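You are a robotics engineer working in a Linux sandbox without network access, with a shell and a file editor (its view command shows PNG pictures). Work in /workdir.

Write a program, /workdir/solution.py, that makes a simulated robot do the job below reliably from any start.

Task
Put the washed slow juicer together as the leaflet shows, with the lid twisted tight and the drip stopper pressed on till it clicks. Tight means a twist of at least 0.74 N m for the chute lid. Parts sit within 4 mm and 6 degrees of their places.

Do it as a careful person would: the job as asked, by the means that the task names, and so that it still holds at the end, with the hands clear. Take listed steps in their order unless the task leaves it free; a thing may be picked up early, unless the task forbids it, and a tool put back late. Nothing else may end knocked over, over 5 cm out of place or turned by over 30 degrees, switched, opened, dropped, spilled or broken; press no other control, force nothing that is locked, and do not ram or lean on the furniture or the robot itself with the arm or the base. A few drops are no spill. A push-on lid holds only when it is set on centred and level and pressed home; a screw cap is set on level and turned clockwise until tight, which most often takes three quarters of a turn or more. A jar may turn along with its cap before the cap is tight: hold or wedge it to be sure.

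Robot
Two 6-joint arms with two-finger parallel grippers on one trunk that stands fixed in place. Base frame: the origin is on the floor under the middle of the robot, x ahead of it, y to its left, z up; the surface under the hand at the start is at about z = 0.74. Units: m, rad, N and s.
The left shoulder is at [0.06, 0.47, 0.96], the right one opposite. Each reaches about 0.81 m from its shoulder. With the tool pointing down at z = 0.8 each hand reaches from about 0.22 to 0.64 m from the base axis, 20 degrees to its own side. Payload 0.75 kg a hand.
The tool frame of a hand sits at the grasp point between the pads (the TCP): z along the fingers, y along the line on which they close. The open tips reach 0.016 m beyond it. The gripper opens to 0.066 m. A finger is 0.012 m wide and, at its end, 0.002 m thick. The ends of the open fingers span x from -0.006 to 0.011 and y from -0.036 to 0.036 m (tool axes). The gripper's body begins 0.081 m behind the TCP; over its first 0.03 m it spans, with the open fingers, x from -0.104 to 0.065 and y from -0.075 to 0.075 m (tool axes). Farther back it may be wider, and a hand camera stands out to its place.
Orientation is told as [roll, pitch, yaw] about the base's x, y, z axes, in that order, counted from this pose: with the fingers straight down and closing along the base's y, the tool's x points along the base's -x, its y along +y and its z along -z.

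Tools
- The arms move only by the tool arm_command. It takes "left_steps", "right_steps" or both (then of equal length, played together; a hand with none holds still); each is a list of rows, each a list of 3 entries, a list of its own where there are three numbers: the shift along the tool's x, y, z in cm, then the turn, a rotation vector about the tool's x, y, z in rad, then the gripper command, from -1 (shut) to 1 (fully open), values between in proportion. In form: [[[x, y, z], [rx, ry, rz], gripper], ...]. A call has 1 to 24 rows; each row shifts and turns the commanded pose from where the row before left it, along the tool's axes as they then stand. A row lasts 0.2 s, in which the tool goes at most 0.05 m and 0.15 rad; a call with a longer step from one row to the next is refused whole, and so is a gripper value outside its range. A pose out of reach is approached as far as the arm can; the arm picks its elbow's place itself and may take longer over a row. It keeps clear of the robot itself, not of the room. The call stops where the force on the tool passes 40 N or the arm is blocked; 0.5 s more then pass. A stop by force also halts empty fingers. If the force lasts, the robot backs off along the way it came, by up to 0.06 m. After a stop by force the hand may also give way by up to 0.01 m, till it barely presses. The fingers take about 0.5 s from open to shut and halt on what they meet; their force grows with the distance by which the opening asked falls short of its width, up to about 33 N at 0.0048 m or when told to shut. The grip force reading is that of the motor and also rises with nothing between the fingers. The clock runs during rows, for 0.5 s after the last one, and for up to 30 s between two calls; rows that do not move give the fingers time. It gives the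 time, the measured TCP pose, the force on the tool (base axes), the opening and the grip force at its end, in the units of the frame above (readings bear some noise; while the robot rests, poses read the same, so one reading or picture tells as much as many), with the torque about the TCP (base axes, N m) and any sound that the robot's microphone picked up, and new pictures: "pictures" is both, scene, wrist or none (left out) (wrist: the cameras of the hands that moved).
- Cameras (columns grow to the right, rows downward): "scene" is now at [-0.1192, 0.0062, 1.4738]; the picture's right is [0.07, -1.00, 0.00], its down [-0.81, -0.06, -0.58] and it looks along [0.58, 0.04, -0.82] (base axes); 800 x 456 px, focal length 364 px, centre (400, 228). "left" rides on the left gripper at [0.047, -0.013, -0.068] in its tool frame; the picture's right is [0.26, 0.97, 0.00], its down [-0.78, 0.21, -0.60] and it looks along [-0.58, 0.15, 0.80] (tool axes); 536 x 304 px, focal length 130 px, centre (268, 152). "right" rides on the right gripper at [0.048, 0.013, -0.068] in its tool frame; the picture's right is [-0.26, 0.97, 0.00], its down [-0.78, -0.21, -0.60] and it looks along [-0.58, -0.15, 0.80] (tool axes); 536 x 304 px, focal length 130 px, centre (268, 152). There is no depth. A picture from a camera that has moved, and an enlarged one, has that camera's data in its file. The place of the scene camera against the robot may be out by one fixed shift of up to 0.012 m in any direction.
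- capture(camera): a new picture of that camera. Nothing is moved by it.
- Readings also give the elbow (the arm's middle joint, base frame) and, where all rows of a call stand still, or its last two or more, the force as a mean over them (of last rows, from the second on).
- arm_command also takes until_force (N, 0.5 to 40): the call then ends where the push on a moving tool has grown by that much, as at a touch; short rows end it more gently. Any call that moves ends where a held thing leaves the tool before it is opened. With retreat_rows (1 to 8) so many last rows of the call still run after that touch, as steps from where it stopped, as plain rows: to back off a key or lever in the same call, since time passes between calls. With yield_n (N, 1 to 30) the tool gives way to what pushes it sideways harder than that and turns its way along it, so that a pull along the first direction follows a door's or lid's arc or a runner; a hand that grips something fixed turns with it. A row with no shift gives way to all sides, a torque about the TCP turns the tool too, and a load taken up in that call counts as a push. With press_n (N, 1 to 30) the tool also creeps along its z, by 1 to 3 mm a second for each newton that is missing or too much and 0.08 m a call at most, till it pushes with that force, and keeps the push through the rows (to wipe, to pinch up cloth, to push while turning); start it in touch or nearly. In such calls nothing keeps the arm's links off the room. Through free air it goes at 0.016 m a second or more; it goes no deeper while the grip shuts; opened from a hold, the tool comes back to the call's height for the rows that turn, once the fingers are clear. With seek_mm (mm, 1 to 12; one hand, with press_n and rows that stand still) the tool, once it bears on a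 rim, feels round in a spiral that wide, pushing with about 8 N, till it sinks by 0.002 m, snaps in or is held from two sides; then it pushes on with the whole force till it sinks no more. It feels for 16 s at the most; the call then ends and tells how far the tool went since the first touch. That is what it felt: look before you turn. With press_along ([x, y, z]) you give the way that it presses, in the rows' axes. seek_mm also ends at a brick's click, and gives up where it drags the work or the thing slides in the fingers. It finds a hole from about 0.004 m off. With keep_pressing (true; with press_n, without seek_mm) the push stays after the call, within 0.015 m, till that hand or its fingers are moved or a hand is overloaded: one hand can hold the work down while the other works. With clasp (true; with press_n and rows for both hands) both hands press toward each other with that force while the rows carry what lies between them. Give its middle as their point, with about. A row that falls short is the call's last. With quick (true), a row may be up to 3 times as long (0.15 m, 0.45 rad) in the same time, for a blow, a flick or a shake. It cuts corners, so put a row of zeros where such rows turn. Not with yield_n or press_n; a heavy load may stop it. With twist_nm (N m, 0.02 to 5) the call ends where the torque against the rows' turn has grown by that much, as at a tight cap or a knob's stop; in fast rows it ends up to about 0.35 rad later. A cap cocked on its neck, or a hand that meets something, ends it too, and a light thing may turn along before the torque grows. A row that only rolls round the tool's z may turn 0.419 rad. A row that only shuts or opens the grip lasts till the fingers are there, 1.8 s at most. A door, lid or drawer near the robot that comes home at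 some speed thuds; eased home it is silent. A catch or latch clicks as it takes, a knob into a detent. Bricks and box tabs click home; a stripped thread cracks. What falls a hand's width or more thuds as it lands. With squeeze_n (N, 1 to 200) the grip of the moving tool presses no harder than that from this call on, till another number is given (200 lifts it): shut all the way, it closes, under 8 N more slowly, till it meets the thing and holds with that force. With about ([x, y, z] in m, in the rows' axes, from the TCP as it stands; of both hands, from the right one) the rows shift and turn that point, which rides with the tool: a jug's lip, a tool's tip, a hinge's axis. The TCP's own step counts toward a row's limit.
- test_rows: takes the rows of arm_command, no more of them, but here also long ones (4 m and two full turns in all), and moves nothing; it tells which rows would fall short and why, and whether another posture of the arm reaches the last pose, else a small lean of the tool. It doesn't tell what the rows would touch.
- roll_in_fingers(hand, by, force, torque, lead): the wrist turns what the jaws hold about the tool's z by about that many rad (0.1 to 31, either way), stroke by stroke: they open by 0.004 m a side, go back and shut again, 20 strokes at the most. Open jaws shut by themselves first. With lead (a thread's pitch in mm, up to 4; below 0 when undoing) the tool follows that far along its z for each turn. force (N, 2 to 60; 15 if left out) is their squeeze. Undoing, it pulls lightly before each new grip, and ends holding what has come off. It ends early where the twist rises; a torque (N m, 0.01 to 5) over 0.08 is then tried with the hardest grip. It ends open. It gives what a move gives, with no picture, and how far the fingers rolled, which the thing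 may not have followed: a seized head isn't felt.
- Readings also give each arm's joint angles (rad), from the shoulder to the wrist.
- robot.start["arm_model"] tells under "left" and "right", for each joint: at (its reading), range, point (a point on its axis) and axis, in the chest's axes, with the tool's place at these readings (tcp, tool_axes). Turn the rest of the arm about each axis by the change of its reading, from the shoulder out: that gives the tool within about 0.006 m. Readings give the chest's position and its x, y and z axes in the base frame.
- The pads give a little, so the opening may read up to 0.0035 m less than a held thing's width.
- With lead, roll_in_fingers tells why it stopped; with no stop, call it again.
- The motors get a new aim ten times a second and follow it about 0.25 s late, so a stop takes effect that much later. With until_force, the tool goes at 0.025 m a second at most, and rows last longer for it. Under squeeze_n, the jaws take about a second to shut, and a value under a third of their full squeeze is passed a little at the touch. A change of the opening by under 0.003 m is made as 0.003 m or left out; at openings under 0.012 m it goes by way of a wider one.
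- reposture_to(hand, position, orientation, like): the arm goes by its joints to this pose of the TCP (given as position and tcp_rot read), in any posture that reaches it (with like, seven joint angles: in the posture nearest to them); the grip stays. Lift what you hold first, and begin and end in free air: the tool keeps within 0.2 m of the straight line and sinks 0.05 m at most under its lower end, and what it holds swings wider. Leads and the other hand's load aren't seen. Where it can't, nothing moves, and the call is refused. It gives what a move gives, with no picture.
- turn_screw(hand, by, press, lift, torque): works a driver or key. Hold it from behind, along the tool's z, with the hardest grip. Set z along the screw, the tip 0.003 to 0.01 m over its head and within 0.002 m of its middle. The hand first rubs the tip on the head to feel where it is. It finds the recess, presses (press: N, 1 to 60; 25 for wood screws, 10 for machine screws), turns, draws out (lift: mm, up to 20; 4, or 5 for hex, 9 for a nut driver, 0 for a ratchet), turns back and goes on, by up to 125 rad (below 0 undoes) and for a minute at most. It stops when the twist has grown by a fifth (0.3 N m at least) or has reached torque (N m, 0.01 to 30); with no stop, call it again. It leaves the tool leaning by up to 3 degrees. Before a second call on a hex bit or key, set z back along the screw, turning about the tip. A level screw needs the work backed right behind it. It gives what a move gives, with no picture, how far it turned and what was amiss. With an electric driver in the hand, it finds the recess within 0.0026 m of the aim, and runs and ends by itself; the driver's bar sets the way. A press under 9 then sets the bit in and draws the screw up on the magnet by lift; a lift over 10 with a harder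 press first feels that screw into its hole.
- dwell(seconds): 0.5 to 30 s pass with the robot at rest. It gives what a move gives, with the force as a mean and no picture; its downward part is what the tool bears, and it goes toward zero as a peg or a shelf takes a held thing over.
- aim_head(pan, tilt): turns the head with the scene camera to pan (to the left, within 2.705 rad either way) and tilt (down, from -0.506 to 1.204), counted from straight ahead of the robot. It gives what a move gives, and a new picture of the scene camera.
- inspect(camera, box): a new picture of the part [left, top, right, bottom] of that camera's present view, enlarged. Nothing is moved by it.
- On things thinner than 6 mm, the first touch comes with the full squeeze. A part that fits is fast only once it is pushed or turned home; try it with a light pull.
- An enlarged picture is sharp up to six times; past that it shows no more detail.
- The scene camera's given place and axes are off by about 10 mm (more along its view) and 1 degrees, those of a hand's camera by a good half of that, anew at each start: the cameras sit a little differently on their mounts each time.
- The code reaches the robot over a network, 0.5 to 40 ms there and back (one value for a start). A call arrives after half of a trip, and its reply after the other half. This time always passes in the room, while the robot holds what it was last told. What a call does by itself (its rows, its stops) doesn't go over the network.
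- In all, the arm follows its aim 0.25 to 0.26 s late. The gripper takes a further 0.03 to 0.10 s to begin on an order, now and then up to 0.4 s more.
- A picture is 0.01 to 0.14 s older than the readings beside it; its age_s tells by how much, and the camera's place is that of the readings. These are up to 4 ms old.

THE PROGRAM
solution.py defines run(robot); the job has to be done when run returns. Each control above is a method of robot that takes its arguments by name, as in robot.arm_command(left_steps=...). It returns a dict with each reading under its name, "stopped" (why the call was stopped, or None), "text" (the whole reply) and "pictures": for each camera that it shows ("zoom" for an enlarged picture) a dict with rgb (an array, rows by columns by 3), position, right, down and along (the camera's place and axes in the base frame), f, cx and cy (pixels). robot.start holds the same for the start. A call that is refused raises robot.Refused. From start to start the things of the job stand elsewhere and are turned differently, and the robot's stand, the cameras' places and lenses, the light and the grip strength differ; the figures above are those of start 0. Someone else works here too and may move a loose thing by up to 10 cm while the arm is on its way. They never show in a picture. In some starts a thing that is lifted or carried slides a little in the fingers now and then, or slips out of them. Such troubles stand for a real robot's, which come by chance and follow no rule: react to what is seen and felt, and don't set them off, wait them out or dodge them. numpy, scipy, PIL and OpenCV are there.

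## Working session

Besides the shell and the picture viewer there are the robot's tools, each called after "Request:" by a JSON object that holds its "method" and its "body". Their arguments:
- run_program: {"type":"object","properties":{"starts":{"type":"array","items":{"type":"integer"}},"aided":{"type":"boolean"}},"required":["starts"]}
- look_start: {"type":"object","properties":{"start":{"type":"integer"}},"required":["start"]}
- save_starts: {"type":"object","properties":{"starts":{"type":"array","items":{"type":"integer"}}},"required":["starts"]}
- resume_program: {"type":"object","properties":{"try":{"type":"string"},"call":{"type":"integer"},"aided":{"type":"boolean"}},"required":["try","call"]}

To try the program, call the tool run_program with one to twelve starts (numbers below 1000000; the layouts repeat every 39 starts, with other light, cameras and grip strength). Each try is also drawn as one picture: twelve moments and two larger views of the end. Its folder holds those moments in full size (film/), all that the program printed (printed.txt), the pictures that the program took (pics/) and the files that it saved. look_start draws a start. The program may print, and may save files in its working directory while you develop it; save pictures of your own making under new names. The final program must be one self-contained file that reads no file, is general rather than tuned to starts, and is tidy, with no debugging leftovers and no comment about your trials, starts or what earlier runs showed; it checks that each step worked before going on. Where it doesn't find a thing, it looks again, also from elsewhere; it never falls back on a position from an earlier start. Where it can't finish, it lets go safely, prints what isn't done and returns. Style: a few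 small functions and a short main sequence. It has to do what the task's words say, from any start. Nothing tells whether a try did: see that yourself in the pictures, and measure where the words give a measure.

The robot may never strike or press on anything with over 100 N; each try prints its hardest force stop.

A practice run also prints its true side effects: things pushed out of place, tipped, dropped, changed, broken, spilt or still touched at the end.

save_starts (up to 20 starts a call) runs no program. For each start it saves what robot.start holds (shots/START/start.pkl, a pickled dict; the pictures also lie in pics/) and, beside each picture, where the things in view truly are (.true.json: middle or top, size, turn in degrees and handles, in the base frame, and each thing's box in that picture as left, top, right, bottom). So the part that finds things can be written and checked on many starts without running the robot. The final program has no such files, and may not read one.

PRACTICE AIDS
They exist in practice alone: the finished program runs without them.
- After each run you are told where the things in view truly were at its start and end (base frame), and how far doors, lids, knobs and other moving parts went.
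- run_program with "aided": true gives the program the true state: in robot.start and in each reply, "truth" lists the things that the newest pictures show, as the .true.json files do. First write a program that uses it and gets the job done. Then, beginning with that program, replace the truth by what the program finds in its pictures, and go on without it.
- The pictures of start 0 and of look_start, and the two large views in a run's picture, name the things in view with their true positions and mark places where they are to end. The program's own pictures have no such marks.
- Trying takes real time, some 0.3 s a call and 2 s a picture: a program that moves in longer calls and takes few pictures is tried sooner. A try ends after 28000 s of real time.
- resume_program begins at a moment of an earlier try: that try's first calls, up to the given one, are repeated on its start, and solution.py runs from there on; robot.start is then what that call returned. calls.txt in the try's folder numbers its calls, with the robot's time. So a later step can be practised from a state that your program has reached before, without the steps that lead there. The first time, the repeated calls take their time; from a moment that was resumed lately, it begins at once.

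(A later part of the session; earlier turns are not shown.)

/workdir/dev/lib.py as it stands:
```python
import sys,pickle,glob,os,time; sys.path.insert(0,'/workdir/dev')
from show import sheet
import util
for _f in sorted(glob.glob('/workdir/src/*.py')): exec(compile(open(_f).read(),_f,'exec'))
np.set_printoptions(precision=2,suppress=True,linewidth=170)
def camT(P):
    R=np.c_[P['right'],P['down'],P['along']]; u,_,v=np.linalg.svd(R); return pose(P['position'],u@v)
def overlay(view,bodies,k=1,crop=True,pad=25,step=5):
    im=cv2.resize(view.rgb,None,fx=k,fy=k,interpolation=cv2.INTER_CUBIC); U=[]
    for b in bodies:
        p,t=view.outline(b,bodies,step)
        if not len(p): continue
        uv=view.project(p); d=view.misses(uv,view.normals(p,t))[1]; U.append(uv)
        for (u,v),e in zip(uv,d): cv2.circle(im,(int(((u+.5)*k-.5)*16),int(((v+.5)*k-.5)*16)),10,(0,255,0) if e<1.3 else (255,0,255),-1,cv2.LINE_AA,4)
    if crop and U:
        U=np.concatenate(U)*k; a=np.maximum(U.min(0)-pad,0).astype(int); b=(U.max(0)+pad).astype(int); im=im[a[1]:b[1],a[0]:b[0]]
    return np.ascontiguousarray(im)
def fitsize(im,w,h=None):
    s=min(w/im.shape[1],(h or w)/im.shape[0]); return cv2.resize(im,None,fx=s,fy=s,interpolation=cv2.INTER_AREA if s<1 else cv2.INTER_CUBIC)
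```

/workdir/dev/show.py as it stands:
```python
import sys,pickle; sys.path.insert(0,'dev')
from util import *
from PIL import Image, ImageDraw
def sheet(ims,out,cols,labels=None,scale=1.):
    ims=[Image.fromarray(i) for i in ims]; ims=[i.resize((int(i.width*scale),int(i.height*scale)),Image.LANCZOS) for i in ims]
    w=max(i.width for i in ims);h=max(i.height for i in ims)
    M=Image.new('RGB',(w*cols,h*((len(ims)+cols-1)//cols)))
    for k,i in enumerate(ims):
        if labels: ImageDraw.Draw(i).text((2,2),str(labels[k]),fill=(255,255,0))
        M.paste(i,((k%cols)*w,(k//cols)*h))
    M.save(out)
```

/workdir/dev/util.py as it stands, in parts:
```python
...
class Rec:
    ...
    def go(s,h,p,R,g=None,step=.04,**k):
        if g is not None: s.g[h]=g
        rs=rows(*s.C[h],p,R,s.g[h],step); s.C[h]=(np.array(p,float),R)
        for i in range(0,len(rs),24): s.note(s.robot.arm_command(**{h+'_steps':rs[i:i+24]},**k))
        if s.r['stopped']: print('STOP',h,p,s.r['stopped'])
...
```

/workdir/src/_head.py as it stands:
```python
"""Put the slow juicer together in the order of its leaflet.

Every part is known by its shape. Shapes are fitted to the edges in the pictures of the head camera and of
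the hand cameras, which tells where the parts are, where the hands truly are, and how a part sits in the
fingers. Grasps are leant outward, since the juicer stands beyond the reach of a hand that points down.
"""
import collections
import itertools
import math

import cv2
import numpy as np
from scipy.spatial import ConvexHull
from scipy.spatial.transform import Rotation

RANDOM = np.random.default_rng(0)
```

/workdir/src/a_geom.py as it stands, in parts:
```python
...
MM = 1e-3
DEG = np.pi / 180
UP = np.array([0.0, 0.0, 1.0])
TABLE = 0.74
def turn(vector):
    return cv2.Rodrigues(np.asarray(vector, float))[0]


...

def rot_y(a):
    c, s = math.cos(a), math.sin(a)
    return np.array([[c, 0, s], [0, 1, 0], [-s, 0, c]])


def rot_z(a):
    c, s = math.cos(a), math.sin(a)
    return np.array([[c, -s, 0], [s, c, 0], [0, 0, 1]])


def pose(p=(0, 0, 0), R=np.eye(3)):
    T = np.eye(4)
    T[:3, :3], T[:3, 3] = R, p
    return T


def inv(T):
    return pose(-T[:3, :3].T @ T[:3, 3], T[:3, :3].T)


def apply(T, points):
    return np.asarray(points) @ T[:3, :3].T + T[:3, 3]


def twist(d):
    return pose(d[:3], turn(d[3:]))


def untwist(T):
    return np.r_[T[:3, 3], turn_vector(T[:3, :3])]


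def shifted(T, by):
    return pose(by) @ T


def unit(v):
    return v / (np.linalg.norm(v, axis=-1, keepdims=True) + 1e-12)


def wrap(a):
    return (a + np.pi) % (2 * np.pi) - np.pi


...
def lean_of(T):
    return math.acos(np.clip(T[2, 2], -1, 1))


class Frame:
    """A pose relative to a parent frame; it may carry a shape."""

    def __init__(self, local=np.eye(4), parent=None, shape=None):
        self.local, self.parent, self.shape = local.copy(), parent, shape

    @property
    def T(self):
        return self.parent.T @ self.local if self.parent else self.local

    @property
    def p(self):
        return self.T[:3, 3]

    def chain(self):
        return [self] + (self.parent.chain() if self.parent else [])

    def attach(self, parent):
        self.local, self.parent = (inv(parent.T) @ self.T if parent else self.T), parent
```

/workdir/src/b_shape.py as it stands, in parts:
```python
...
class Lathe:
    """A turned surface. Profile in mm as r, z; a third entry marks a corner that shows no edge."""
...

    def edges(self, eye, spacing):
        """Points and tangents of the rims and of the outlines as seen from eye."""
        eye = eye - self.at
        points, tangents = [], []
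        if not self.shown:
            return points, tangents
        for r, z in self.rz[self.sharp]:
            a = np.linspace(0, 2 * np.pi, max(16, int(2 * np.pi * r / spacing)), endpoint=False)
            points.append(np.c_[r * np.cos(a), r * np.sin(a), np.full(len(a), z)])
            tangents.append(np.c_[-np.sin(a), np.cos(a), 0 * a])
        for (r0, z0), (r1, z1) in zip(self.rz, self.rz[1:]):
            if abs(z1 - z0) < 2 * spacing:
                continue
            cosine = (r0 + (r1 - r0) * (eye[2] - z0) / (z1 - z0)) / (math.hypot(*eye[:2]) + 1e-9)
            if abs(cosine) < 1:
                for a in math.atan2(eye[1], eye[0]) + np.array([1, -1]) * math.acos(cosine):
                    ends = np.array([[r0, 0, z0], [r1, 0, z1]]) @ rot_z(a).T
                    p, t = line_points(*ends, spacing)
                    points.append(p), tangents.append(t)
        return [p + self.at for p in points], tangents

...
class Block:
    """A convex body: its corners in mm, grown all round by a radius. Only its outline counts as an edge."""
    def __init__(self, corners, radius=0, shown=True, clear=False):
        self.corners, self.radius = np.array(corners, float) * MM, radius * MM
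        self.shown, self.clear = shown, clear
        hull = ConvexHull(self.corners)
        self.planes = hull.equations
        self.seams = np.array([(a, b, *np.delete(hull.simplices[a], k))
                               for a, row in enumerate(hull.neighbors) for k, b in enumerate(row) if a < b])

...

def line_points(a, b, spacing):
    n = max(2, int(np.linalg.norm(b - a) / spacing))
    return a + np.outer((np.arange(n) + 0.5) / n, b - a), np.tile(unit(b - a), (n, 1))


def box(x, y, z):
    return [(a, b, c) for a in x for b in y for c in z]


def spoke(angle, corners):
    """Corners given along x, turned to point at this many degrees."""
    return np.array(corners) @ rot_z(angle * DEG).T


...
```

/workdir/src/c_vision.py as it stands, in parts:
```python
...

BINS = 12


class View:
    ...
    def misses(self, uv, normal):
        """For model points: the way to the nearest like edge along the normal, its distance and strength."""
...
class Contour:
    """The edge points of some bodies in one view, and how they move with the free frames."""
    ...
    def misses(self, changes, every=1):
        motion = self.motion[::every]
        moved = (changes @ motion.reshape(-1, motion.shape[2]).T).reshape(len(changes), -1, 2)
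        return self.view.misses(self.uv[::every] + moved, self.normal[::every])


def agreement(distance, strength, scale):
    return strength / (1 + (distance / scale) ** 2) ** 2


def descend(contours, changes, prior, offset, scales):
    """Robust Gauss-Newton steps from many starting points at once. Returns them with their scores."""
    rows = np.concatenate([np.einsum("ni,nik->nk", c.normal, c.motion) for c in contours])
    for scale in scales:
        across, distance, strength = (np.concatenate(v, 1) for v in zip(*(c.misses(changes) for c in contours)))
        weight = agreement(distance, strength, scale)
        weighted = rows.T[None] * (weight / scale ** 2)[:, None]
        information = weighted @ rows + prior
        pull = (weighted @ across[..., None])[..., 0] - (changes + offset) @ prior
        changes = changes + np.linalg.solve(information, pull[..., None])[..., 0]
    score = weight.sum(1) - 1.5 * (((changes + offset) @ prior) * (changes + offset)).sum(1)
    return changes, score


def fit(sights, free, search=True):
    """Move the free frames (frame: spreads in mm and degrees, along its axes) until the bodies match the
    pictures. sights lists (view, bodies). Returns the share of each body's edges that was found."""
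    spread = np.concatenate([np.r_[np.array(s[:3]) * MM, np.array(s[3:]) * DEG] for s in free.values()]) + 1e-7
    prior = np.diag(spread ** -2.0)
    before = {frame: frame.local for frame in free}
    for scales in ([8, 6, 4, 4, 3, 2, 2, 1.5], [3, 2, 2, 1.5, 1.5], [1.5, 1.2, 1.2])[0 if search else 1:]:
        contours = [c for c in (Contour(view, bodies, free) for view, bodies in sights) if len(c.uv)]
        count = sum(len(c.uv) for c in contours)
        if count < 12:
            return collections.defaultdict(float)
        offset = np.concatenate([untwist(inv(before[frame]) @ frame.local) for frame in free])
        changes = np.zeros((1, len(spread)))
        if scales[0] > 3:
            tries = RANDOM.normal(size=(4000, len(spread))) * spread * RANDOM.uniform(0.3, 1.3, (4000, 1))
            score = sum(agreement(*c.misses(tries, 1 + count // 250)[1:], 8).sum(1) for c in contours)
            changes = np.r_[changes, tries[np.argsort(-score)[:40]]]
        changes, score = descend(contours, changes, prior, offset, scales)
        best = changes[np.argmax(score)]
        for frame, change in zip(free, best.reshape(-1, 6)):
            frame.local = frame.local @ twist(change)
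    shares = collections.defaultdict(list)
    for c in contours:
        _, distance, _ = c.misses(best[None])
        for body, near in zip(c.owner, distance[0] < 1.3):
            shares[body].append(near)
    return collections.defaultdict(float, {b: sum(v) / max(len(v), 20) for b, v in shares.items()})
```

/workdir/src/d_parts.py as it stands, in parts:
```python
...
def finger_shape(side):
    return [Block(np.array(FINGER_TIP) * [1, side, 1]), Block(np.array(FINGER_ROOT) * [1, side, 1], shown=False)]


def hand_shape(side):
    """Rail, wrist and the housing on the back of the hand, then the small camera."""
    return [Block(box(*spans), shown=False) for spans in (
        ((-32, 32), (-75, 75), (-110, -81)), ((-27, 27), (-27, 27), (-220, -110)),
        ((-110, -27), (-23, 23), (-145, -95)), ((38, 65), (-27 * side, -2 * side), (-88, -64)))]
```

View /workdir/view/a.png

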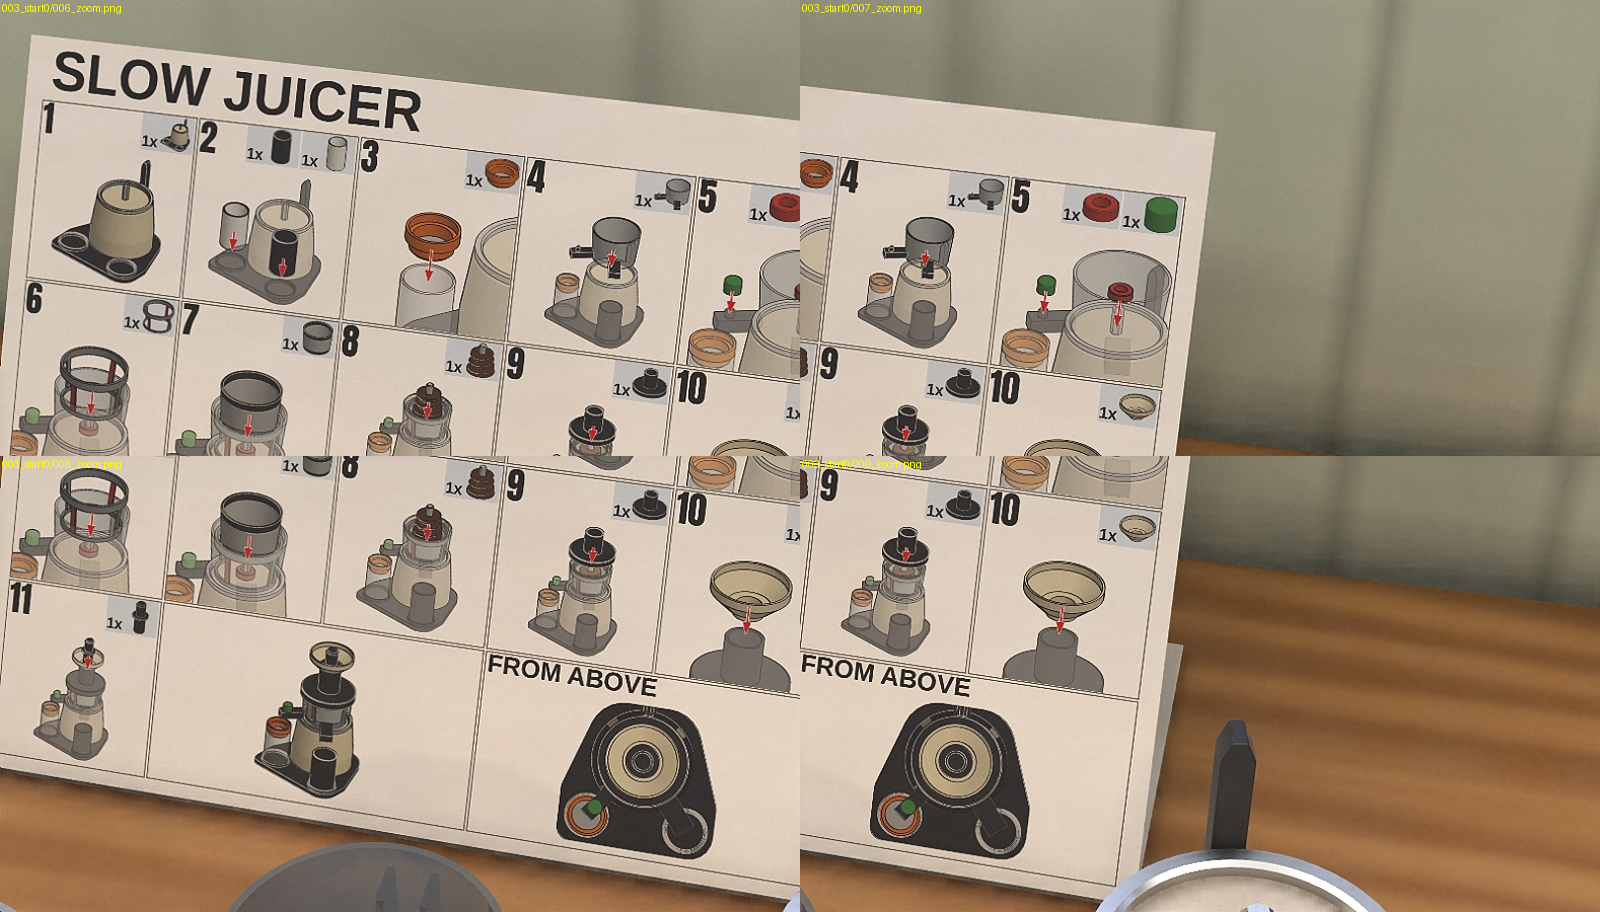

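View /workdir/view/b.png

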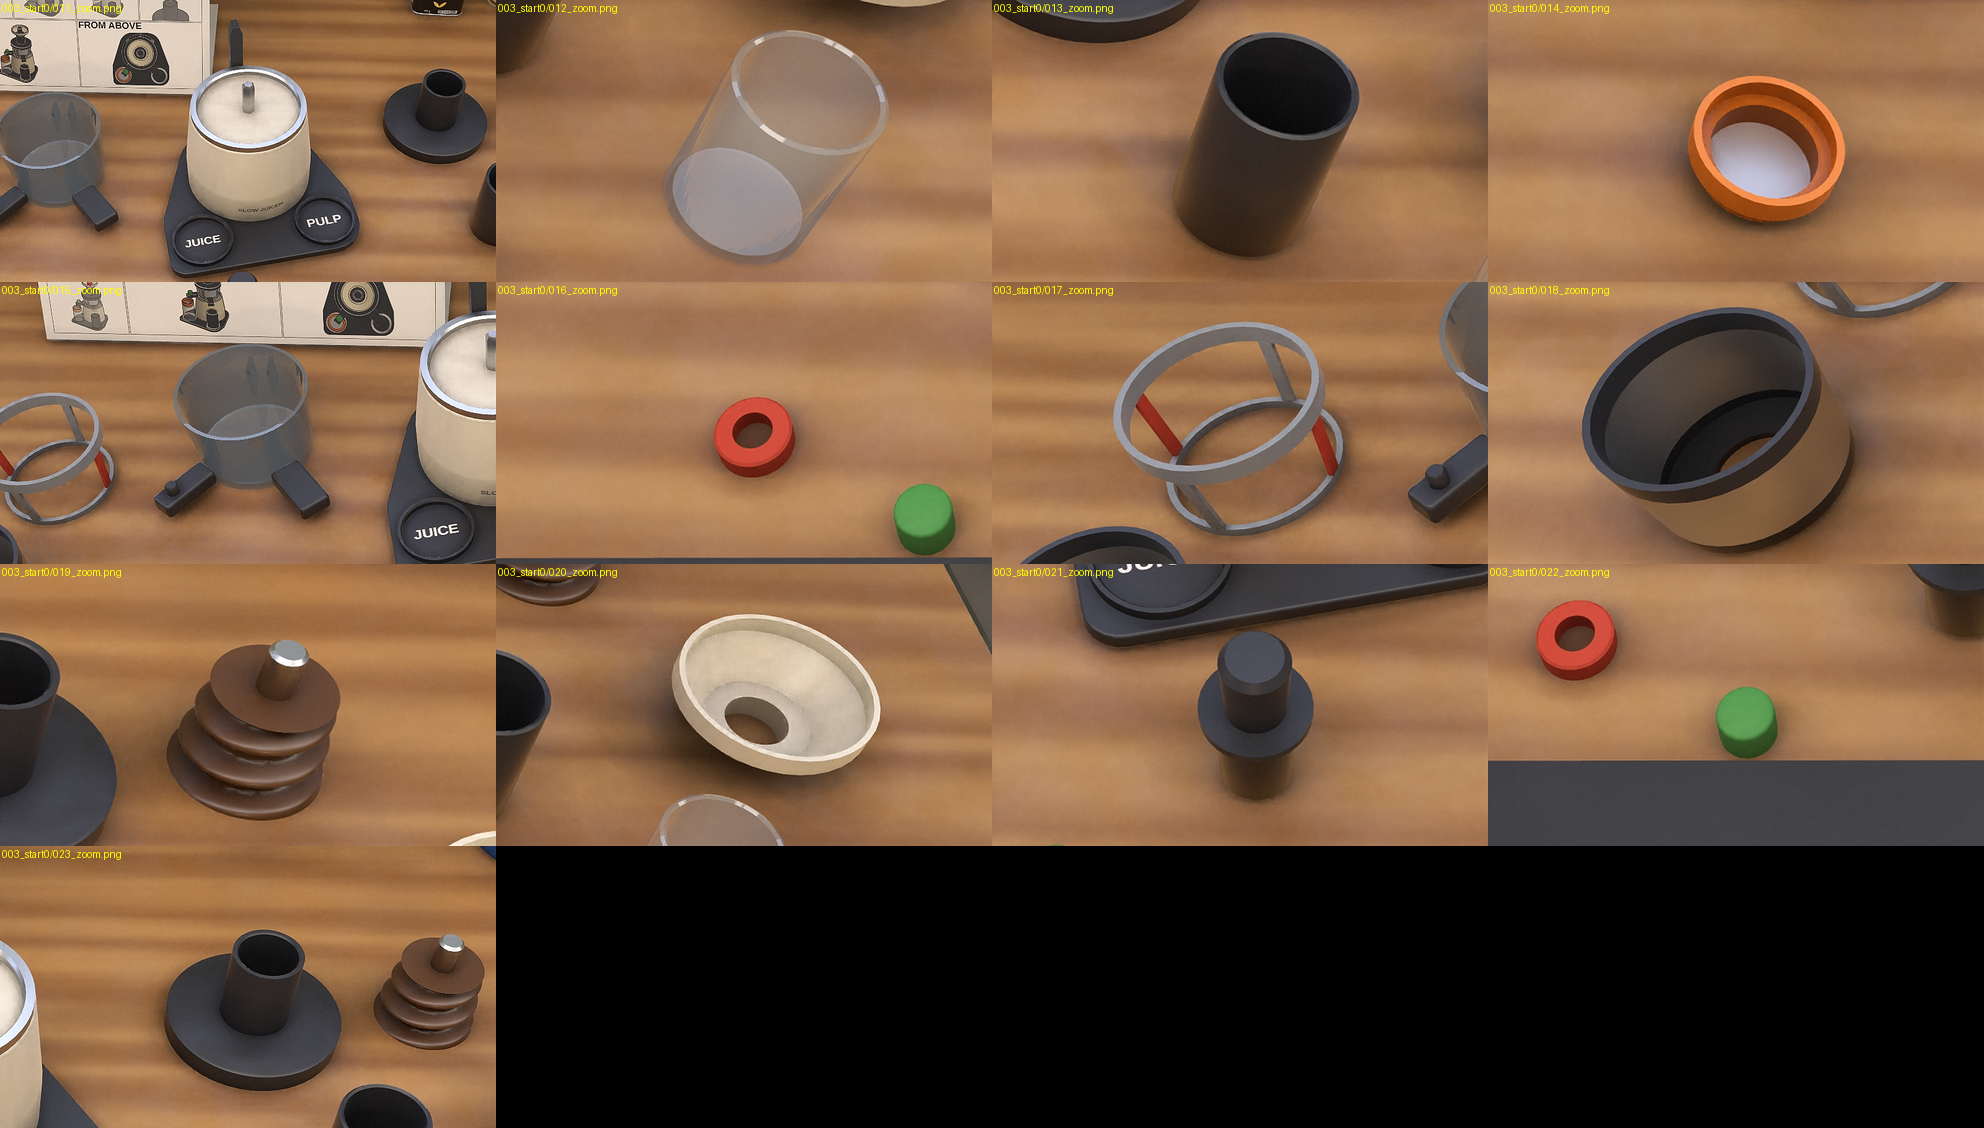

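```bash
cd /workdir; df -h . | tail -1
python3 - <<'E'
import re
s=open('src/a_geom.py').read()
a=s.index('def rot_y'); b=s.index('def pose(')
s=s[:a]+'''def spin(axis, angle):
    """Poses turned about x, y or z by one angle or by many."""
    T = np.tile(np.eye(4), np.shape(angle) + (1, 1))
    i, j = (axis + 1) % 3, (axis + 2) % 3
    T[..., i, i] = T[..., j, j] = np.cos(angle)
    T[..., j, i], T[..., i, j] = np.sin(angle), -np.sin(angle)
    return T


'''+s[b:]
s=s.replace('UP = np.array','X, Y, Z = range(3)\nUP = np.array')
s=s.replace('''class Frame:''','''def between(A, B, share):
    return pose(A[:3, 3] + share * (B - A)[:3, 3], A[:3, :3] @ turn(share * untwist(inv(A) @ B)[3:]))


def spread(mm, degrees):
    """The covariance of a pose, from its spreads along and about the three axes."""
    return np.diag(np.r_[np.ones(3) * mm * MM, np.ones(3) * degrees * DEG] ** 2 + 1e-14)


class Frame:''')
s=s.replace('''    def __init__(self, local=np.eye(4), parent=None, shape=None):
        self.local, self.parent, self.shape = local.copy(), parent, shape
''','''    def __init__(self, local=np.eye(4), parent=None, shape=(), name=""):
        self.local, self.parent, self.shape, self.name = local.copy(), parent, shape, name
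''')
open('src/a_geom.py','w').write(s)
s=open('src/b_shape.py').read()
s=s.replace("ends = np.array([[r0, 0, z0], [r1, 0, z1]]) @ rot_z(a).T\n                    p, t = line_points(*ends, spacing)","p, t = line_points(*apply(spin(Z, a), [(r0, 0, z0), (r1, 0, z1)]), spacing)")
s=s.replace("np.array(corners) @ rot_z(angle * DEG).T","apply(spin(Z, angle * DEG), corners)")
s=s.replace('''            a = np.linspace(0, 2 * np.pi, max(16, int(2 * np.pi * r / spacing)), endpoint=False)
            points.append(np.c_[r * np.cos(a), r * np.sin(a), np.full(len(a), z)])
            tangents.append(np.c_[-np.sin(a), np.cos(a), 0 * a])
''','''            points.append(ring(r, z, spacing))
            tangents.append(unit(np.cross(UP, points[-1])))
''')
s=s.replace('''    def edges(self, eye, spacing):
        """Points''','''    def surface(self, spacing):
        stops = [np.linspace(a, b, 1 + int(np.linalg.norm(b - a) / spacing), endpoint=False)
                 for a, b in zip(self.rz, self.rz[1:])]
        return np.concatenate([ring(r, z, spacing) for r, z in np.concatenate(stops + [self.rz[-1:]])]) + self.at

    def edges(self, eye, spacing):
        """Points''')
s=s.replace('''        self.planes = hull.equations
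''','''        self.planes, self.faces = hull.equations, self.corners[hull.simplices]
        self.sides = np.unique(self.planes.round(6), axis=0)
''')
s=s.replace('''    def edges(self, eye, spacing):
        facing''','''    def surface(self, spacing):
        points = []
        for (a, b, c), plane in zip(self.faces, self.planes):
            n = 1 + int(max(np.linalg.norm([b - a, c - b, a - c], axis=1)) / spacing)
            i, j = np.tril_indices(n + 1)
            points.append(a + np.outer(i / n, b - a) + np.outer(j / n, c - b) + self.radius * plane[:3])
        points = np.concatenate(points)
        return points[np.unique(np.rint(points / spacing), axis=0, return_index=True)[1]]

    def distance(self, points):
        return (self.sides[:, :3] @ points.T + self.sides[:, 3:]).max(0) - self.radius

    def edges(self, eye, spacing):
        facing''')
s=s.replace('''def line_points''','''def ring(r, z, spacing):
    a = np.linspace(0, 2 * np.pi, max(12, int(2 * np.pi * r / spacing)), endpoint=False)
    return np.c_[r * np.cos(a), r * np.sin(a), np.full(len(a), z)]


def line_points''')
open('src/b_shape.py','w').write(s)
s=open('src/c_vision.py').read()
a=s.index('def fit(')
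s=s[:a]+'''def fit(sights, free, search=True):
    """Move the free frames (frame: covariance along its axes) until the bodies match the pictures.
    sights lists (view, bodies). Returns the share of each body's edges that was found, and the covariance left."""
    covariance = block_diag(*free.values())
    prior = np.linalg.inv(covariance)
    before = {frame: frame.local for frame in free}
    for scales in ([8, 6, 4, 4, 3, 2, 2, 1.5], [3, 2, 2, 1.5, 1.5], [1.5, 1.2, 1.2])[0 if search else 1:]:
        contours = [c for c in (Contour(view, bodies, free) for view, bodies in sights if bodies) if len(c.uv)]
        count = sum(len(c.uv) for c in contours)
        if count < 12:
            return collections.defaultdict(float), covariance
        offset = np.concatenate([untwist(inv(before[frame]) @ frame.local) for frame in free])
        changes = np.zeros((1, len(prior)))
        if scales[0] > 3:
            tries = RANDOM.normal(size=(3000, len(prior))) @ np.linalg.cholesky(covariance).T
            tries *= RANDOM.uniform(0.3, 1.4, (len(tries), 1))
            score = sum(agreement(*c.misses(tries, 1 + count // 250)[1:], 8).sum(1) for c in contours)
            changes = np.r_[changes, tries[np.argsort(-score)[:30]]]
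        best, information = descend(contours, changes, prior, offset, scales)
        for frame, change in zip(free, best.reshape(-1, 6)):
            frame.local = frame.local @ twist(change)
    found = collections.defaultdict(list)
    for c in contours:
        for body, near in zip(c.owner, c.misses(best[None])[1][0] < 1.3):
            found[body].append(near)
    shares = {body: sum(near) / max(len(near), 20) for body, near in found.items()}
    return collections.defaultdict(float, shares), np.linalg.inv(information)
'''
s=s.replace('''Returns them with their scores."""''','''Returns the best end and its information."""''')
s=s.replace("weighted = rows.T[None] * (weight / scale ** 2)[:, None]","weighted = rows.T[None] * (TRUST * weight / scale ** 2)[:, None]")
s=s.replace("    return changes, score\n","    return changes[score.argmax()], information[score.argmax()]\n")
s=s.replace("BINS = 12\n","BINS = 12  # edge directions told apart\nTRUST = 0.5  # weight of one edge point, since neighbours err together\n")
open('src/c_vision.py','w').write(s)
s=open('src/_head.py').read()
s=s.replace("from scipy.spatial import ConvexHull","from scipy.linalg import block_diag\nfrom scipy.spatial import ConvexHull, cKDTree")
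open('src/_head.py','w').write(s)
E
cat > src/e_arm.py <<'E'
# ---------------------------------------------------------------- the arms

ELBOW, FOREARM, HAND = np.array([0.05955, 0, 0.3]), 0.3, 0.1998
REACH = 0.597  # of the wrist from the shoulder
LOWEST = np.array([-2.9, -1.7, 0.1, -2.95, 0.25, -2.95])  # joint angles that plans keep within
HIGHEST = np.array([2.9, 1.17, 2.75, 2.95, 2.1, 2.95])
SLACK = np.array([4.5, 8.5, 8, 2.5, 3, 4]) * 1e-3  # how far friction holds each joint behind its aim
MISREAD = np.r_[np.array([1, 0.8, 1.2, 1.6, 2.2, 2.2]) * DEG, 0.01, 0.01, 0.004]  # joints, then the shoulder's place
WANDER = np.array([0.15, 0.25, 0.3, 0.5, 0.5, 0.5]) * DEG  # the share of it that changes with the posture
DOWN = np.diag([-1.0, 1, -1, 1])
OPEN = 66 * MM


class Trouble(Exception):
    """A step did not go as planned."""


class Arm:
    """One arm. Its joints read a little wrong; by how much is learnt from what the cameras see."""

    def __init__(self, robot, name, side):
        self.robot, self.name, self.side = robot, name, side
        self.shoulder = np.array([0.06, 0.47 * side, 0.96])
        self.error = np.zeros(15)
        self.doubt = np.diag(np.r_[WANDER, MISREAD] ** 2)
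        self.upper, self.fore = (Frame(shape=shape) for shape in LINK_SHAPES)
        self.hand = Frame(shape=hand_shape(side))
        self.fingers = [Frame(parent=self.hand, shape=finger_shape(s)) for s in (1, -1)]
        self.bodies = [self.upper, self.fore, self.hand, *self.fingers]
        self.lead, self.opening, self.q, self.held = np.zeros(6), OPEN, None, None
        self.read(robot.start)
        self.camera = Frame(inv(self.reading) @ camera_pose(robot.start["pictures"][name]), self.hand)

    def links(self, q, error=None):
        """Poses of upper arm, forearm and tool at these joint readings."""
        error = self.error if error is None else error
        q = np.moveaxis(q + error[:6] + error[6:12], -1, 0)
        upper = pose(self.shoulder + error[12:]) @ spin(Z, q[0]) @ spin(Y, q[1])
        fore = upper @ pose(ELBOW) @ spin(Y, q[2])
        return upper, fore, fore @ pose(FOREARM * UP) @ spin(Z, q[3]) @ spin(Y, q[4]) @ spin(Z, q[5]) @ pose(HAND * UP)

    def wrist(self, T):
        return T[..., :3, 3] - HAND * T[..., :3, 2] - self.shoulder - self.error[12:]

    def joints(self, T, error=None):
        """Joint readings that put the tool at these poses, or as near as it gets."""
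        error = self.error if error is None else error
        x, y, z = np.moveaxis(self.wrist(T) + self.error[12:] - error[12:], -1, 0)
        upper, crook = np.linalg.norm(ELBOW), math.atan2(ELBOW[0], ELBOW[2])
        bend = np.arccos(np.clip((x * x + y * y + z * z - upper ** 2 - FOREARM ** 2) / (2 * upper * FOREARM), -1, 1))
        pitch = np.arctan2(np.hypot(x, y), z) - np.arctan2(FOREARM * np.sin(bend), upper + FOREARM * np.cos(bend))
        M = spin(Y, -pitch - bend) @ spin(Z, -np.arctan2(y, x)) @ T
        q = [np.arctan2(y, x), pitch - crook, bend + crook, np.arctan2(M[..., 1, 2], M[..., 0, 2]),
             np.arccos(np.clip(M[..., 2, 2], -1, 1)), np.arctan2(M[..., 2, 1], -M[..., 2, 0])]
        return np.stack(q, -1) - error[:6] - error[6:12]

    def strain(self, T):
        """How awkward these tool poses are; infinite where the arm cannot take them."""
        q, spare = self.joints(T), REACH - np.linalg.norm(self.wrist(T), axis=-1)
        margin = np.minimum(q - LOWEST, HIGHEST - q).min(-1)
        cost = 3 * np.maximum(1 - spare / 0.02, 0) ** 2 + 3 * np.maximum(1 - margin / 0.25, 0) ** 2
        return np.where((spare > 0) & (margin > 0), cost + 0.15 * (q[..., [3, 5]] ** 2).sum(-1), np.inf)

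    def read(self, reply):
        rotation = Rotation.from_euler("xyz", reply[self.name + "_tcp_rot"]).as_matrix()
        self.reading = pose(reply[self.name + "_position"], rotation) @ DOWN
        self.width, self.reply = reply[self.name + "_grip_width"], reply
        q = self.joints(self.reading, np.zeros(15))
        keep = 1 if self.q is None else math.exp(-np.linalg.norm(q - self.q) / 1.5)
        fade = np.r_[np.full(6, keep), np.ones(9)]
        self.q, self.error = q, self.error * fade
        self.doubt = self.doubt * np.outer(fade, fade) + np.diag(np.r_[(1 - keep ** 2) * WANDER ** 2, np.zeros(9)])
        self.pose_bodies()

    def pose_bodies(self):
        self.upper.local, self.fore.local, self.hand.local = self.links(self.q)
        for finger, side in zip(self.fingers, (1, -1)):
            finger.local = pose((0, side * self.width / 2, 0))

    def sensitivity(self):
        """How the tool's pose, in its own axes, depends on each of the errors."""
        back = inv(self.links(self.q)[2])
        return np.array([untwist(back @ self.links(self.q, self.error + d)[2]) for d in np.eye(15) * 1e-4]).T * 1e4

    def hand_doubt(self):
        H = self.sensitivity()
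        return H @ self.doubt @ H.T + spread(0.4, 0.15)

    def learn(self, doubt_left):
        """The hand's frame has been fitted to pictures: take that into the errors."""
        H, before = self.sensitivity(), self.hand_doubt()
        seen = self.hand.local
        gain = self.doubt @ H.T @ np.linalg.inv(before)
        self.error = self.error + gain @ untwist(inv(self.links(self.q)[2]) @ seen)
        self.doubt = self.doubt - gain @ (before - doubt_left) @ gain.T
        self.error[:6] += wrap(self.joints(seen) - self.q)
        self.pose_bodies()

    def command(self, steps, **options):
        grip = float(np.clip(2 * self.opening / OPEN - 1, -1, 1))
        rows = [[(100 * d[:3]).tolist(), d[3:].tolist(), grip] for d in steps]
        self.read(self.robot.arm_command(**{self.name + "_steps": rows}, **options))
        if self.reply["stopped"]:
            self.lead = np.zeros(6)
            raise Trouble(f"the {self.name} arm was stopped: {self.reply['stopped']}")

    def set_opening(self, opening, **options):
        self.opening = opening
        self.command(np.zeros((2, 6)), **options)

    def follow(self, way, pace=1.0, touching=False, **options):
        """Move through joint readings, each aim leading its joint by what friction holds it back."""
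        way = np.concatenate([np.linspace(a, b, 2 + int(np.abs(b - a).max() / 0.03))[1:]
                              for a, b in zip([self.q, *way], way)])
        way = np.r_[[self.q], way]
        poses = self.links(way)[2]
        moves = np.array([untwist(inv(A) @ B) for A, B in zip(poses, poses[1:])]).reshape(-1, 2, 3)
        effort = np.c_[np.linalg.norm(moves, axis=2) / [0.038, 0.115], np.abs(np.diff(way, axis=0)) / 0.2].max(1)
        effort = np.r_[0, np.cumsum(effort / pace + 1e-9)]
        calls = math.ceil(effort[-1] / 21)
        count = math.ceil(effort[-1] / calls + min(effort[-1], 2))
        speed = np.minimum(1, np.minimum(np.arange(count, 0, -1), np.arange(count) + 1) / 3)
        for call in range(calls):
            marks = (call + np.cumsum(speed) / speed.sum()) * effort[-1] / calls
            stops = np.array([self.q, *zip(*(np.interp(marks, effort, joint) for joint in way.T))])
            leads = [self.lead]
            for step in np.diff(stops, axis=0):
                leads.append(np.where(np.abs(step) > SLACK / 12, SLACK * np.sign(step), leads[-1].clip(-SLACK, SLACK)))
            aims = self.links(stops + leads, np.zeros(15))[2]
            self.command([untwist(inv(A) @ B) for A, B in zip(aims, aims[1:])], **options)
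            self.lead = leads[-1] + (stops[-1] - self.q if touching else 0)

    def miss(self, target):
        d = untwist(inv(self.hand.T) @ target)
        return np.linalg.norm(d[:3]) + 0.04 * np.linalg.norm(d[3:])

    def glide(self, target, within=None, pace=0.5, **options):
        """Move the tool straight to a pose and, if asked, correct it till it is within that much."""
        for _ in range(5 if within else 1):
            way = self.joints(np.array([between(self.hand.T, target, s) for s in np.linspace(0, 1, 7)[1:]]))
            if np.abs(np.diff([self.q, *way], axis=0)).max() > 0.6:
                raise Trouble(f"the {self.name} arm has no straight way there")
            self.follow(way, pace, **options)
            if within and self.miss(target) < within:
                break
E
cat >> src/d_parts.py <<'E'


LINK_SHAPES = ([Block(box((-35, 35), (-35, 35), (0, 10)) + box((-35, 100), (-45, 45), (260, 340)), shown=False)],
               [Block(box((-40, 40), (-40, 40), (-30, 320)), shown=False)])
TRUNK = [Block(box((-100, 170), (-600, 600), (740, 830)), shown=False),
         *(Lathe([(115, 830), (115, 860), (80, 870), (80, 1010), (0, 1010)], (60, y), shown=False) for y in (470, -470))]
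E
cat >> src/c_vision.py <<'E'


def camera_pose(picture):
    u, _, v = np.linalg.svd(np.c_[picture["right"], picture["down"], picture["along"]])
    return pose(picture["position"], u @ v)
E
python3 - <<'E'
import pickle,json
import numpy as np
for s in range(20):
    T=json.load(open(f'/workdir/shots/{s}/pics/000_scene.true.json'))['things']
    print(s,len(T),[t['name'] for t in T if t['name'].split()[-1] not in 'base beaker pot sieve drum seal cage basket auger hopper pusher stopper lid'.split()],end=' ')
E
```

```text
/dev/vda        252G  1.8G   80G   3% /
0 13 [] 1 13 [] 2 13 [] 3 13 [] 4 13 [] 5 13 [] 6 13 [] 7 14 ['leaflet'] 8 13 [] 9 13 [] 10 13 [] 11 15 [] 12 13 [] 13 13 [] 14 13 [] 15 13 [] 16 13 [] 17 13 [] 18 13 [] 19 13 [] 
```

```bash
cd /workdir
python3 - <<'E'
s=open('src/b_shape.py').read()
s=s.replace('''        self.sides = np.unique(self.planes.round(6), axis=0)
''','''        self.sides = np.unique(self.planes.round(6), axis=0)
        self.middle = (self.corners.min(0) + self.corners.max(0)) / 2
        self.size = np.linalg.norm(self.corners - self.middle, axis=1).max()
''')
s=s.replace("    def surface(self, spacing):","    @functools.cache\n    def surface(self, spacing):")
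open('src/b_shape.py','w').write(s)
s=open('src/_head.py').read()
s=s.replace("import itertools","import functools\nimport itertools")
open('src/_head.py','w').write(s)
E
cat > src/f_plan.py <<'E'
# ---------------------------------------------------------------- planning grasps and ways

# A grip closes on a width at a height of the part, this far (depth) beyond the TCP. With a radius it pinches the wall.
Grip = collections.namedtuple("Grip", "height width depth leans radius slope cost", defaults=(0, 0, 0))
Plan = collections.namedtuple("Plan", "cost arm grip hold take put drop")
LOW, HIGH = range(10, 56, 6), range(30, 71, 5)
CUP = [Grip(64, 58, 3, LOW), Grip(76, 3, 8, range(5, 36, 6), 27.5, 0, 5)]
GRIPS = {
    "beaker": CUP,
    "pot": CUP,
    "sieve": [Grip(19, 58, 7, LOW)],
    "drum": [Grip(67, 3.4, 5, LOW, 57.5, 4.4)],
    "seal": [Grip(5.5, 30, 11.5, range(10, 56, 4))],
    "stopper": [Grip(11, 22, 8, LOW)],
    "cage": [Grip(60, 4, 10, LOW, 52)],
    "basket": [Grip(60, 3.4, 9, LOW, 46.6, 4.4)],
    "auger": [Grip(67, 17.8, 8, range(15, 66, 5))],
    "lid": [Grip(55, 51, 2, HIGH)],
    "hopper": [Grip(41.5, 3.2, 11, HIGH, 50.4)],
    "pusher": [Grip(80, 29, 6, HIGH)],
}
PAD = 3  # the middle of the pads, in mm along the tool's x
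STANDOFF = 60 * MM
ROOMY = 25 * MM


class Room:
    """What stands in an arm's way, as a cloud of points. Farther out than edge, nothing is known."""

    def __init__(self, arm, bodies, edge):
        self.arm, self.edge = arm, edge
        self.points = np.concatenate([apply(body.T, piece.surface((3 if body.name in SHAPES else 15) * MM))
                                      for body in bodies for piece in body.shape])
        self.tree = cKDTree(self.points)

    def gap_of(self, block, T, floor=TABLE):
        near = self.points[self.tree.query_ball_point(apply(T, block.middle), block.size + ROOMY)]
        corners = apply(T, block.corners)
        return min(block.distance(apply(inv(T), near)).min(initial=ROOMY),
                   corners[:, 2].min() - floor, self.edge - corners[:, 0].max())

    def gap(self, T, opening, load=None):
        """The least room round the hand at a tool pose; what is far from the tips counts as larger."""
        arm = self.arm
        gaps = [self.gap_of(block, T) - 5 * MM for block in arm.hand.shape]
        gaps.append(self.gap_of(arm.fore.shape[0], arm.links(arm.joints(T))[1]) - 5 * MM)
        for finger, side in zip(arm.fingers, (1, -1)):
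            at = T @ pose((0, side * opening / 2, 0))
            gaps += [self.gap_of(finger.shape[0], at, floor=0), self.gap_of(finger.shape[1], at) - MM]
        if load:
            gaps.append(self.gap_of(hull_of(load.name), T @ load.local))
        return min(gaps)


@functools.cache
def hull_of(name):
    points = np.concatenate([piece.surface(3 * MM) for piece in SHAPES[name]])
    directions = np.concatenate([ring(1, z, 1) for z in (-3, -0.2, 0.2, 3)])
    return Block(points[np.unique((points @ directions.T).argmax(0))] / MM)


def wide(grip):
    """The opening on the way to a part."""
    return min(OPEN, (grip.width + 20) * MM)


def loose(grip):
    """The opening that lets a part go."""
    return min(OPEN, (grip.width + 9) * MM)


def backed_off(T, grip, by=STANDOFF):
    return shifted(T, by * UP) if grip.radius else T @ pose(-by * UP)


def holds(name):
    """All tool poses for a part, in its own frame, with their grips and costs."""
    headings = np.arange(0, 360, 12) if name == "drum" else [0]
    for grip in GRIPS[name]:
        sides = (1, -1) if grip.radius else (0,)
        for heading, side, lean, flip in itertools.product(headings, sides, grip.leans, (0, 1)):
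            hold = (spin(Z, heading * DEG) @ pose((0, side * grip.radius * MM, grip.height * MM))
                    @ spin(X, -side * grip.slope * DEG) @ spin(Y, -lean * DEG) @ DOWN @ spin(Z, flip * np.pi)
                    @ pose((-PAD * MM, 0, -grip.depth * MM)))
            yield grip, hold, grip.cost + 0.5 * flip + lean / (15 if grip.radius else 30)


def crowding(gap):
    return 6 * max(1 - gap / 0.015, 0) ** 2 if gap > 2 * MM else np.inf


def taking(room, grip, T):
    return crowding(min(room.gap(backed_off(T, grip, by), wide(grip)) for by in (0, 0.02, STANDOFF))), 0


def putting(room, grip, T, halts, most):
    """The cost of setting a part down with the tool at T, and the height from which it must slide home."""
    drop = 0
    while (gap := room.gap(shifted(T, drop * UP), loose(grip))) < (4 * MM if most else 2 * MM):
        drop += max(1.5 * MM, 4 * MM - gap)
        if drop > most:
            return np.inf, 0
    end = shifted(T, drop * UP)
    above = [shifted(T, halt * UP) for halt in halts if halt > drop] + [backed_off(end, grip, by) for by in (0.02, 0.05)]
    return crowding(min(gap + (most > 0) * 0.008, *(room.gap(P, loose(grip)) for P in above))) + drop / 0.003, drop


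def cheapest(poses, strains, judge):
    best = (np.inf, None, 0)
    for k in np.argsort(strains):
        if strains[k] >= best[0] - 0.3:
            break
        cost, drop = judge(poses[k])
        if strains[k] + cost < best[0]:
            best = (strains[k] + cost, poses[k], drop)
    return best


def plan_move(rooms, name, here, there, halts, most):
    """The best way to take a part from here to there in one grasp, or None."""
    turns = spin(Z, np.arange(0, 360, 360 if name == "drum" else 12) * DEG)
    options = []
    for room, (grip, hold, cost) in itertools.product(rooms, holds(name)):
        takes, puts, strain = here @ turns @ hold, there @ turns @ hold, room.arm.strain
        at_put = strain(np.array([puts, shifted(puts, max(halts) * UP), backed_off(puts, grip)])).max(0)
        at_take = strain(np.array([takes, shifted(takes, 0.04 * UP), backed_off(takes, grip)])).max(0)
        options.append((cost + at_take.min() + at_put.min(), cost, room, grip, hold, takes, at_take, puts, at_put))
    best = Plan(np.inf, *[None] * 6)
    for bound, cost, room, grip, hold, takes, at_take, puts, at_put in sorted(options, key=lambda option: option[0]):
        if bound >= best.cost - 0.3:
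            break
        put_cost, put, drop = cheapest(puts, at_put, lambda T: putting(room, grip, T, halts, most))
        if cost + put_cost + at_take.min() < best.cost:
            take_cost, take, _ = cheapest(takes, at_take, lambda T: taking(room, grip, T))
            if cost + put_cost + take_cost < best.cost:
                best = Plan(cost + put_cost + take_cost, room.arm, grip, hold, take, put, drop)
    return best if best.arm else None
E
cat > dev/plantest.py <<'E'
from lib import *
import json,types
NAMES={'juicer motor base':'base','juice beaker':'beaker','pulp pot':'pot','froth sieve':'sieve','juicer drum':'drum','shaft seal':'seal','wiper cage':'cage','strainer basket':'basket','juicer auger':'auger','fruit hopper':'hopper','fruit pusher':'pusher','drip stopper':'stopper','chute lid':'lid'}
OFF=dict(drum=(-.002,.0112,0),base=(0,.023,0))
def world(things):
    return {NAMES[t['name']]:Frame(pose(np.r_[t['centre'][:2],.74])@spin(Z,t['yaw']*DEG)@pose(OFF.get(NAMES[t['name']],(0,0,0))),shape=SHAPES[NAMES[t['name']]],name=NAMES[t['name']]) for t in things if t['name'] in NAMES}
ST=[('beaker',(*JUICE,12.2),(16,),0),('pot',(*PULP,12.2),(16,),0),('sieve',(*JUICE,82.7),(24,),0),('drum',(0,0,120.3),(70,),0),('seal',(0,0,124.5),(84,),48),
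('stopper',(*PEG,141.3),(22,),0),('cage',(0,0,124.5),(84,),26),('basket',(0,0,124.5),(84,),26),('auger',(0,0,134.5),(74,),20),('lid',(0,0,187),(32,),0),('hopper',(0,0,248),(24,),0),('pusher',(0,0,213),(88,),20)]
if __name__=='__main__':
  for s in map(int,sys.argv[1:]):
    st=pickle.load(open(f'/workdir/shots/{s}/start.pkl','rb')); W=world(json.load(open(f'/workdir/shots/{s}/pics/000_scene.true.json'))['things'])
    robot=types.SimpleNamespace(start=st); arms=[Arm(robot,n,k) for n,k in (('left',1),('right',-1))]; out=[]; t0=time.time()
    for n,seat,halts,most in ST:
        goal=W['base'].T@pose(np.array(seat)*MM)
        rooms=[Room(a,[b for k,b in W.items() if k!=n]+[Frame(shape=TRUNK)],max(W[n].p[0]+.1,W['base'].p[0]+.13)) for a in arms]
        p=plan_move(rooms,n,W[n].T,goal,np.array(halts)*MM,most*MM)
        out.append(n[:4]+':'+('NONE' if not p else '%s%.0f%s%s,%.0f%s'%(p.arm.name[0],180-lean_of(p.hold)/DEG,'f'*int(p.hold[2,0]>0),'p'*(p.grip.radius>0),p.cost,(',d%.0f'%(p.drop/MM) if p.drop else ''))))
        W[n].local=goal
    print(s,' '.join(out),'%.0fs'%(time.time()-t0),flush=True)
E
export OMP_NUM_THREADS=1 OPENBLAS_NUM_THREADS=1; cd dev; (python3 plantest.py 0 1 2 3 4 5 6 7 8 9 > o1.txt &  python3 plantest.py 10 11 12 13 14 15 16 17 18 19 > o2.txt; wait); cat o1.txt o2.txt
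```

```text
0 beak:r28,2 pot:r10,0 siev:r22,5 drum:l22p,2 seal:l22,16,d41 stop:l10,4 cage:l52fp,13,d26 bask:NONE auge:r35,2 lid:r35,2 hopp:r40p,4 push:l45,3 20s
1 beak:l40,2 pot:r16f,2 siev:r22,5 drum:l34p,3 seal:l30,20,d46 stop:l10,3 cage:l52fp,13,d26 bask:NONE auge:r30,1 lid:r30,1 hopp:r35p,4 push:r45,3 12s
2 beak:l46,4 pot:r10,0 siev:r34f,6 drum:l22p,2 seal:l22,15,d41 stop:l10,3 cage:l52fp,13,d26 bask:NONE auge:r35,1 lid:r35,2 hopp:r45p,4 push:r50,3 19s
3 beak:r46,6 pot:r10,0 siev:l10,4 drum:l11p,1 seal:l18,14,d37 stop:l10,4 cage:l46fp,13,d26 bask:NONE auge:r40,2 lid:r40,2 hopp:r45p,4 push:r50,4 23s
4 beak:l40,3 pot:r16,1 siev:l10,4 drum:l28p,2 seal:l30,18,d46 stop:l10,4 cage:l46fp,13,d26 bask:NONE auge:r60,5,d2 lid:r60,4 hopp:r65p,7 push:r70f,16,d14 15s
5 beak:l34,3 pot:r10,0 siev:l10,4 drum:l11p,1 seal:l10f,12,d30 stop:l10,4 cage:l46fp,13,d26 bask:l11fp,11,d26 auge:r35,2 lid:r40,2 hopp:r40p,4 push:r45,3 31s
6 beak:l22,1 pot:r10,0 siev:r22,5 drum:l40p,4 seal:r26,19,d42 stop:l10,3 cage:l52fp,14,d26 bask:NONE auge:r30,1 lid:r30,1 hopp:r35p,4 push:r45,3 14s
7 beak:r52,7 pot:r10f,2 siev:l10,4 drum:l17p,1 seal:l22,15,d41 stop:l10,3 cage:l46fp,13,d26 bask:NONE auge:r35,1 lid:r35,2 hopp:r40p,4 push:l45,2 18s
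8 beak:r40,5 pot:r10,0 siev:l10,4 drum:l22p,2 seal:l26,17,d44 stop:l10,3 cage:l46fp,13,d26 bask:NONE auge:r45,3 lid:r45,2 hopp:r50p,4 push:l50,4 16s
9 beak:l46,4 pot:r10,0 siev:l28,5 drum:l34p,3 seal:r34,18,d48 stop:l10,4 cage:l46fp,13,d26 bask:NONE auge:r40,2 lid:r40,2 hopp:r50p,4 push:r55,4,d2 14s
10 beak:r52,7 pot:r10,0 siev:r40f,7 drum:l34p,3 seal:l30,20,d46 stop:l10,3 cage:l46fp,13,d26 bask:NONE auge:r45,2 lid:r45,2 hopp:r50p,4 push:r55,5,d2 14s
11 beak:r40,4 pot:r10,0 siev:l10,4 drum:l28p,6 seal:NONE stop:l10f,7 cage:l52fp,13,d26 bask:NONE auge:r40,2 lid:r40,2 hopp:r45p,4 push:r50,4 22s
12 beak:r16,1 pot:r10,0 siev:r10,5 drum:l34p,3 seal:r22,16,d41 stop:l10,3 cage:l52fp,14,d26 bask:NONE auge:r25,1 lid:r30,1 hopp:r30p,3 push:r40,2 18s
13 beak:r28,3 pot:r16f,2 siev:r22f,5 drum:l11p,1 seal:l18,14,d37 stop:l10,3 cage:l46fp,13,d26 bask:l11fp,13,d26 auge:r25,1 lid:r30,1 hopp:r30p,3 push:r40,2 24s
14 beak:r34,5 pot:r10,0 siev:r28,5 drum:l28p,2 seal:r22,15,d41 stop:l10,3 cage:l46fp,13,d26 bask:NONE auge:r30,1 lid:r30,1 hopp:r35p,4 push:r45,3 21s
15 beak:l40,3 pot:r10,0 siev:r22,5 drum:l11p,1 seal:l14,13,d34 stop:l10,4 cage:l46fp,13,d26 bask:l11fp,12,d26 auge:r25,1 lid:r30,1 hopp:r30p,3 push:r40,3 29s
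16 beak:r52,7 pot:r16,1 siev:r46,6 drum:l40p,4 seal:NONE stop:l16,3 cage:l46fp,14,d26 bask:NONE auge:r55,3 lid:r60,3 hopp:r65p,6 push:r65,9,d8 8s
17 beak:r22,3 pot:r10,0 siev:r22,5 drum:l28p,2 seal:r14,14,d34 stop:l10,3 cage:l46fp,13,d26 bask:NONE auge:r25,1 lid:r45,3 hopp:r30p,3 push:r40,3 19s
18 beak:l52,5 pot:r16,1 siev:r52,8 drum:l17p,1 seal:l22,15,d41 stop:l10,3 cage:l46fp,13,d26 bask:NONE auge:r55,3 lid:r55,3 hopp:r60p,6 push:l45,2 17s
19 beak:r52,6 pot:r10,1 siev:r40,6 drum:l40p,4 seal:NONE stop:l16,3 cage:l46fp,14,d26 bask:NONE auge:r55,3 lid:r55,3 hopp:r60p,5 push:r65,8,d8 8s
```

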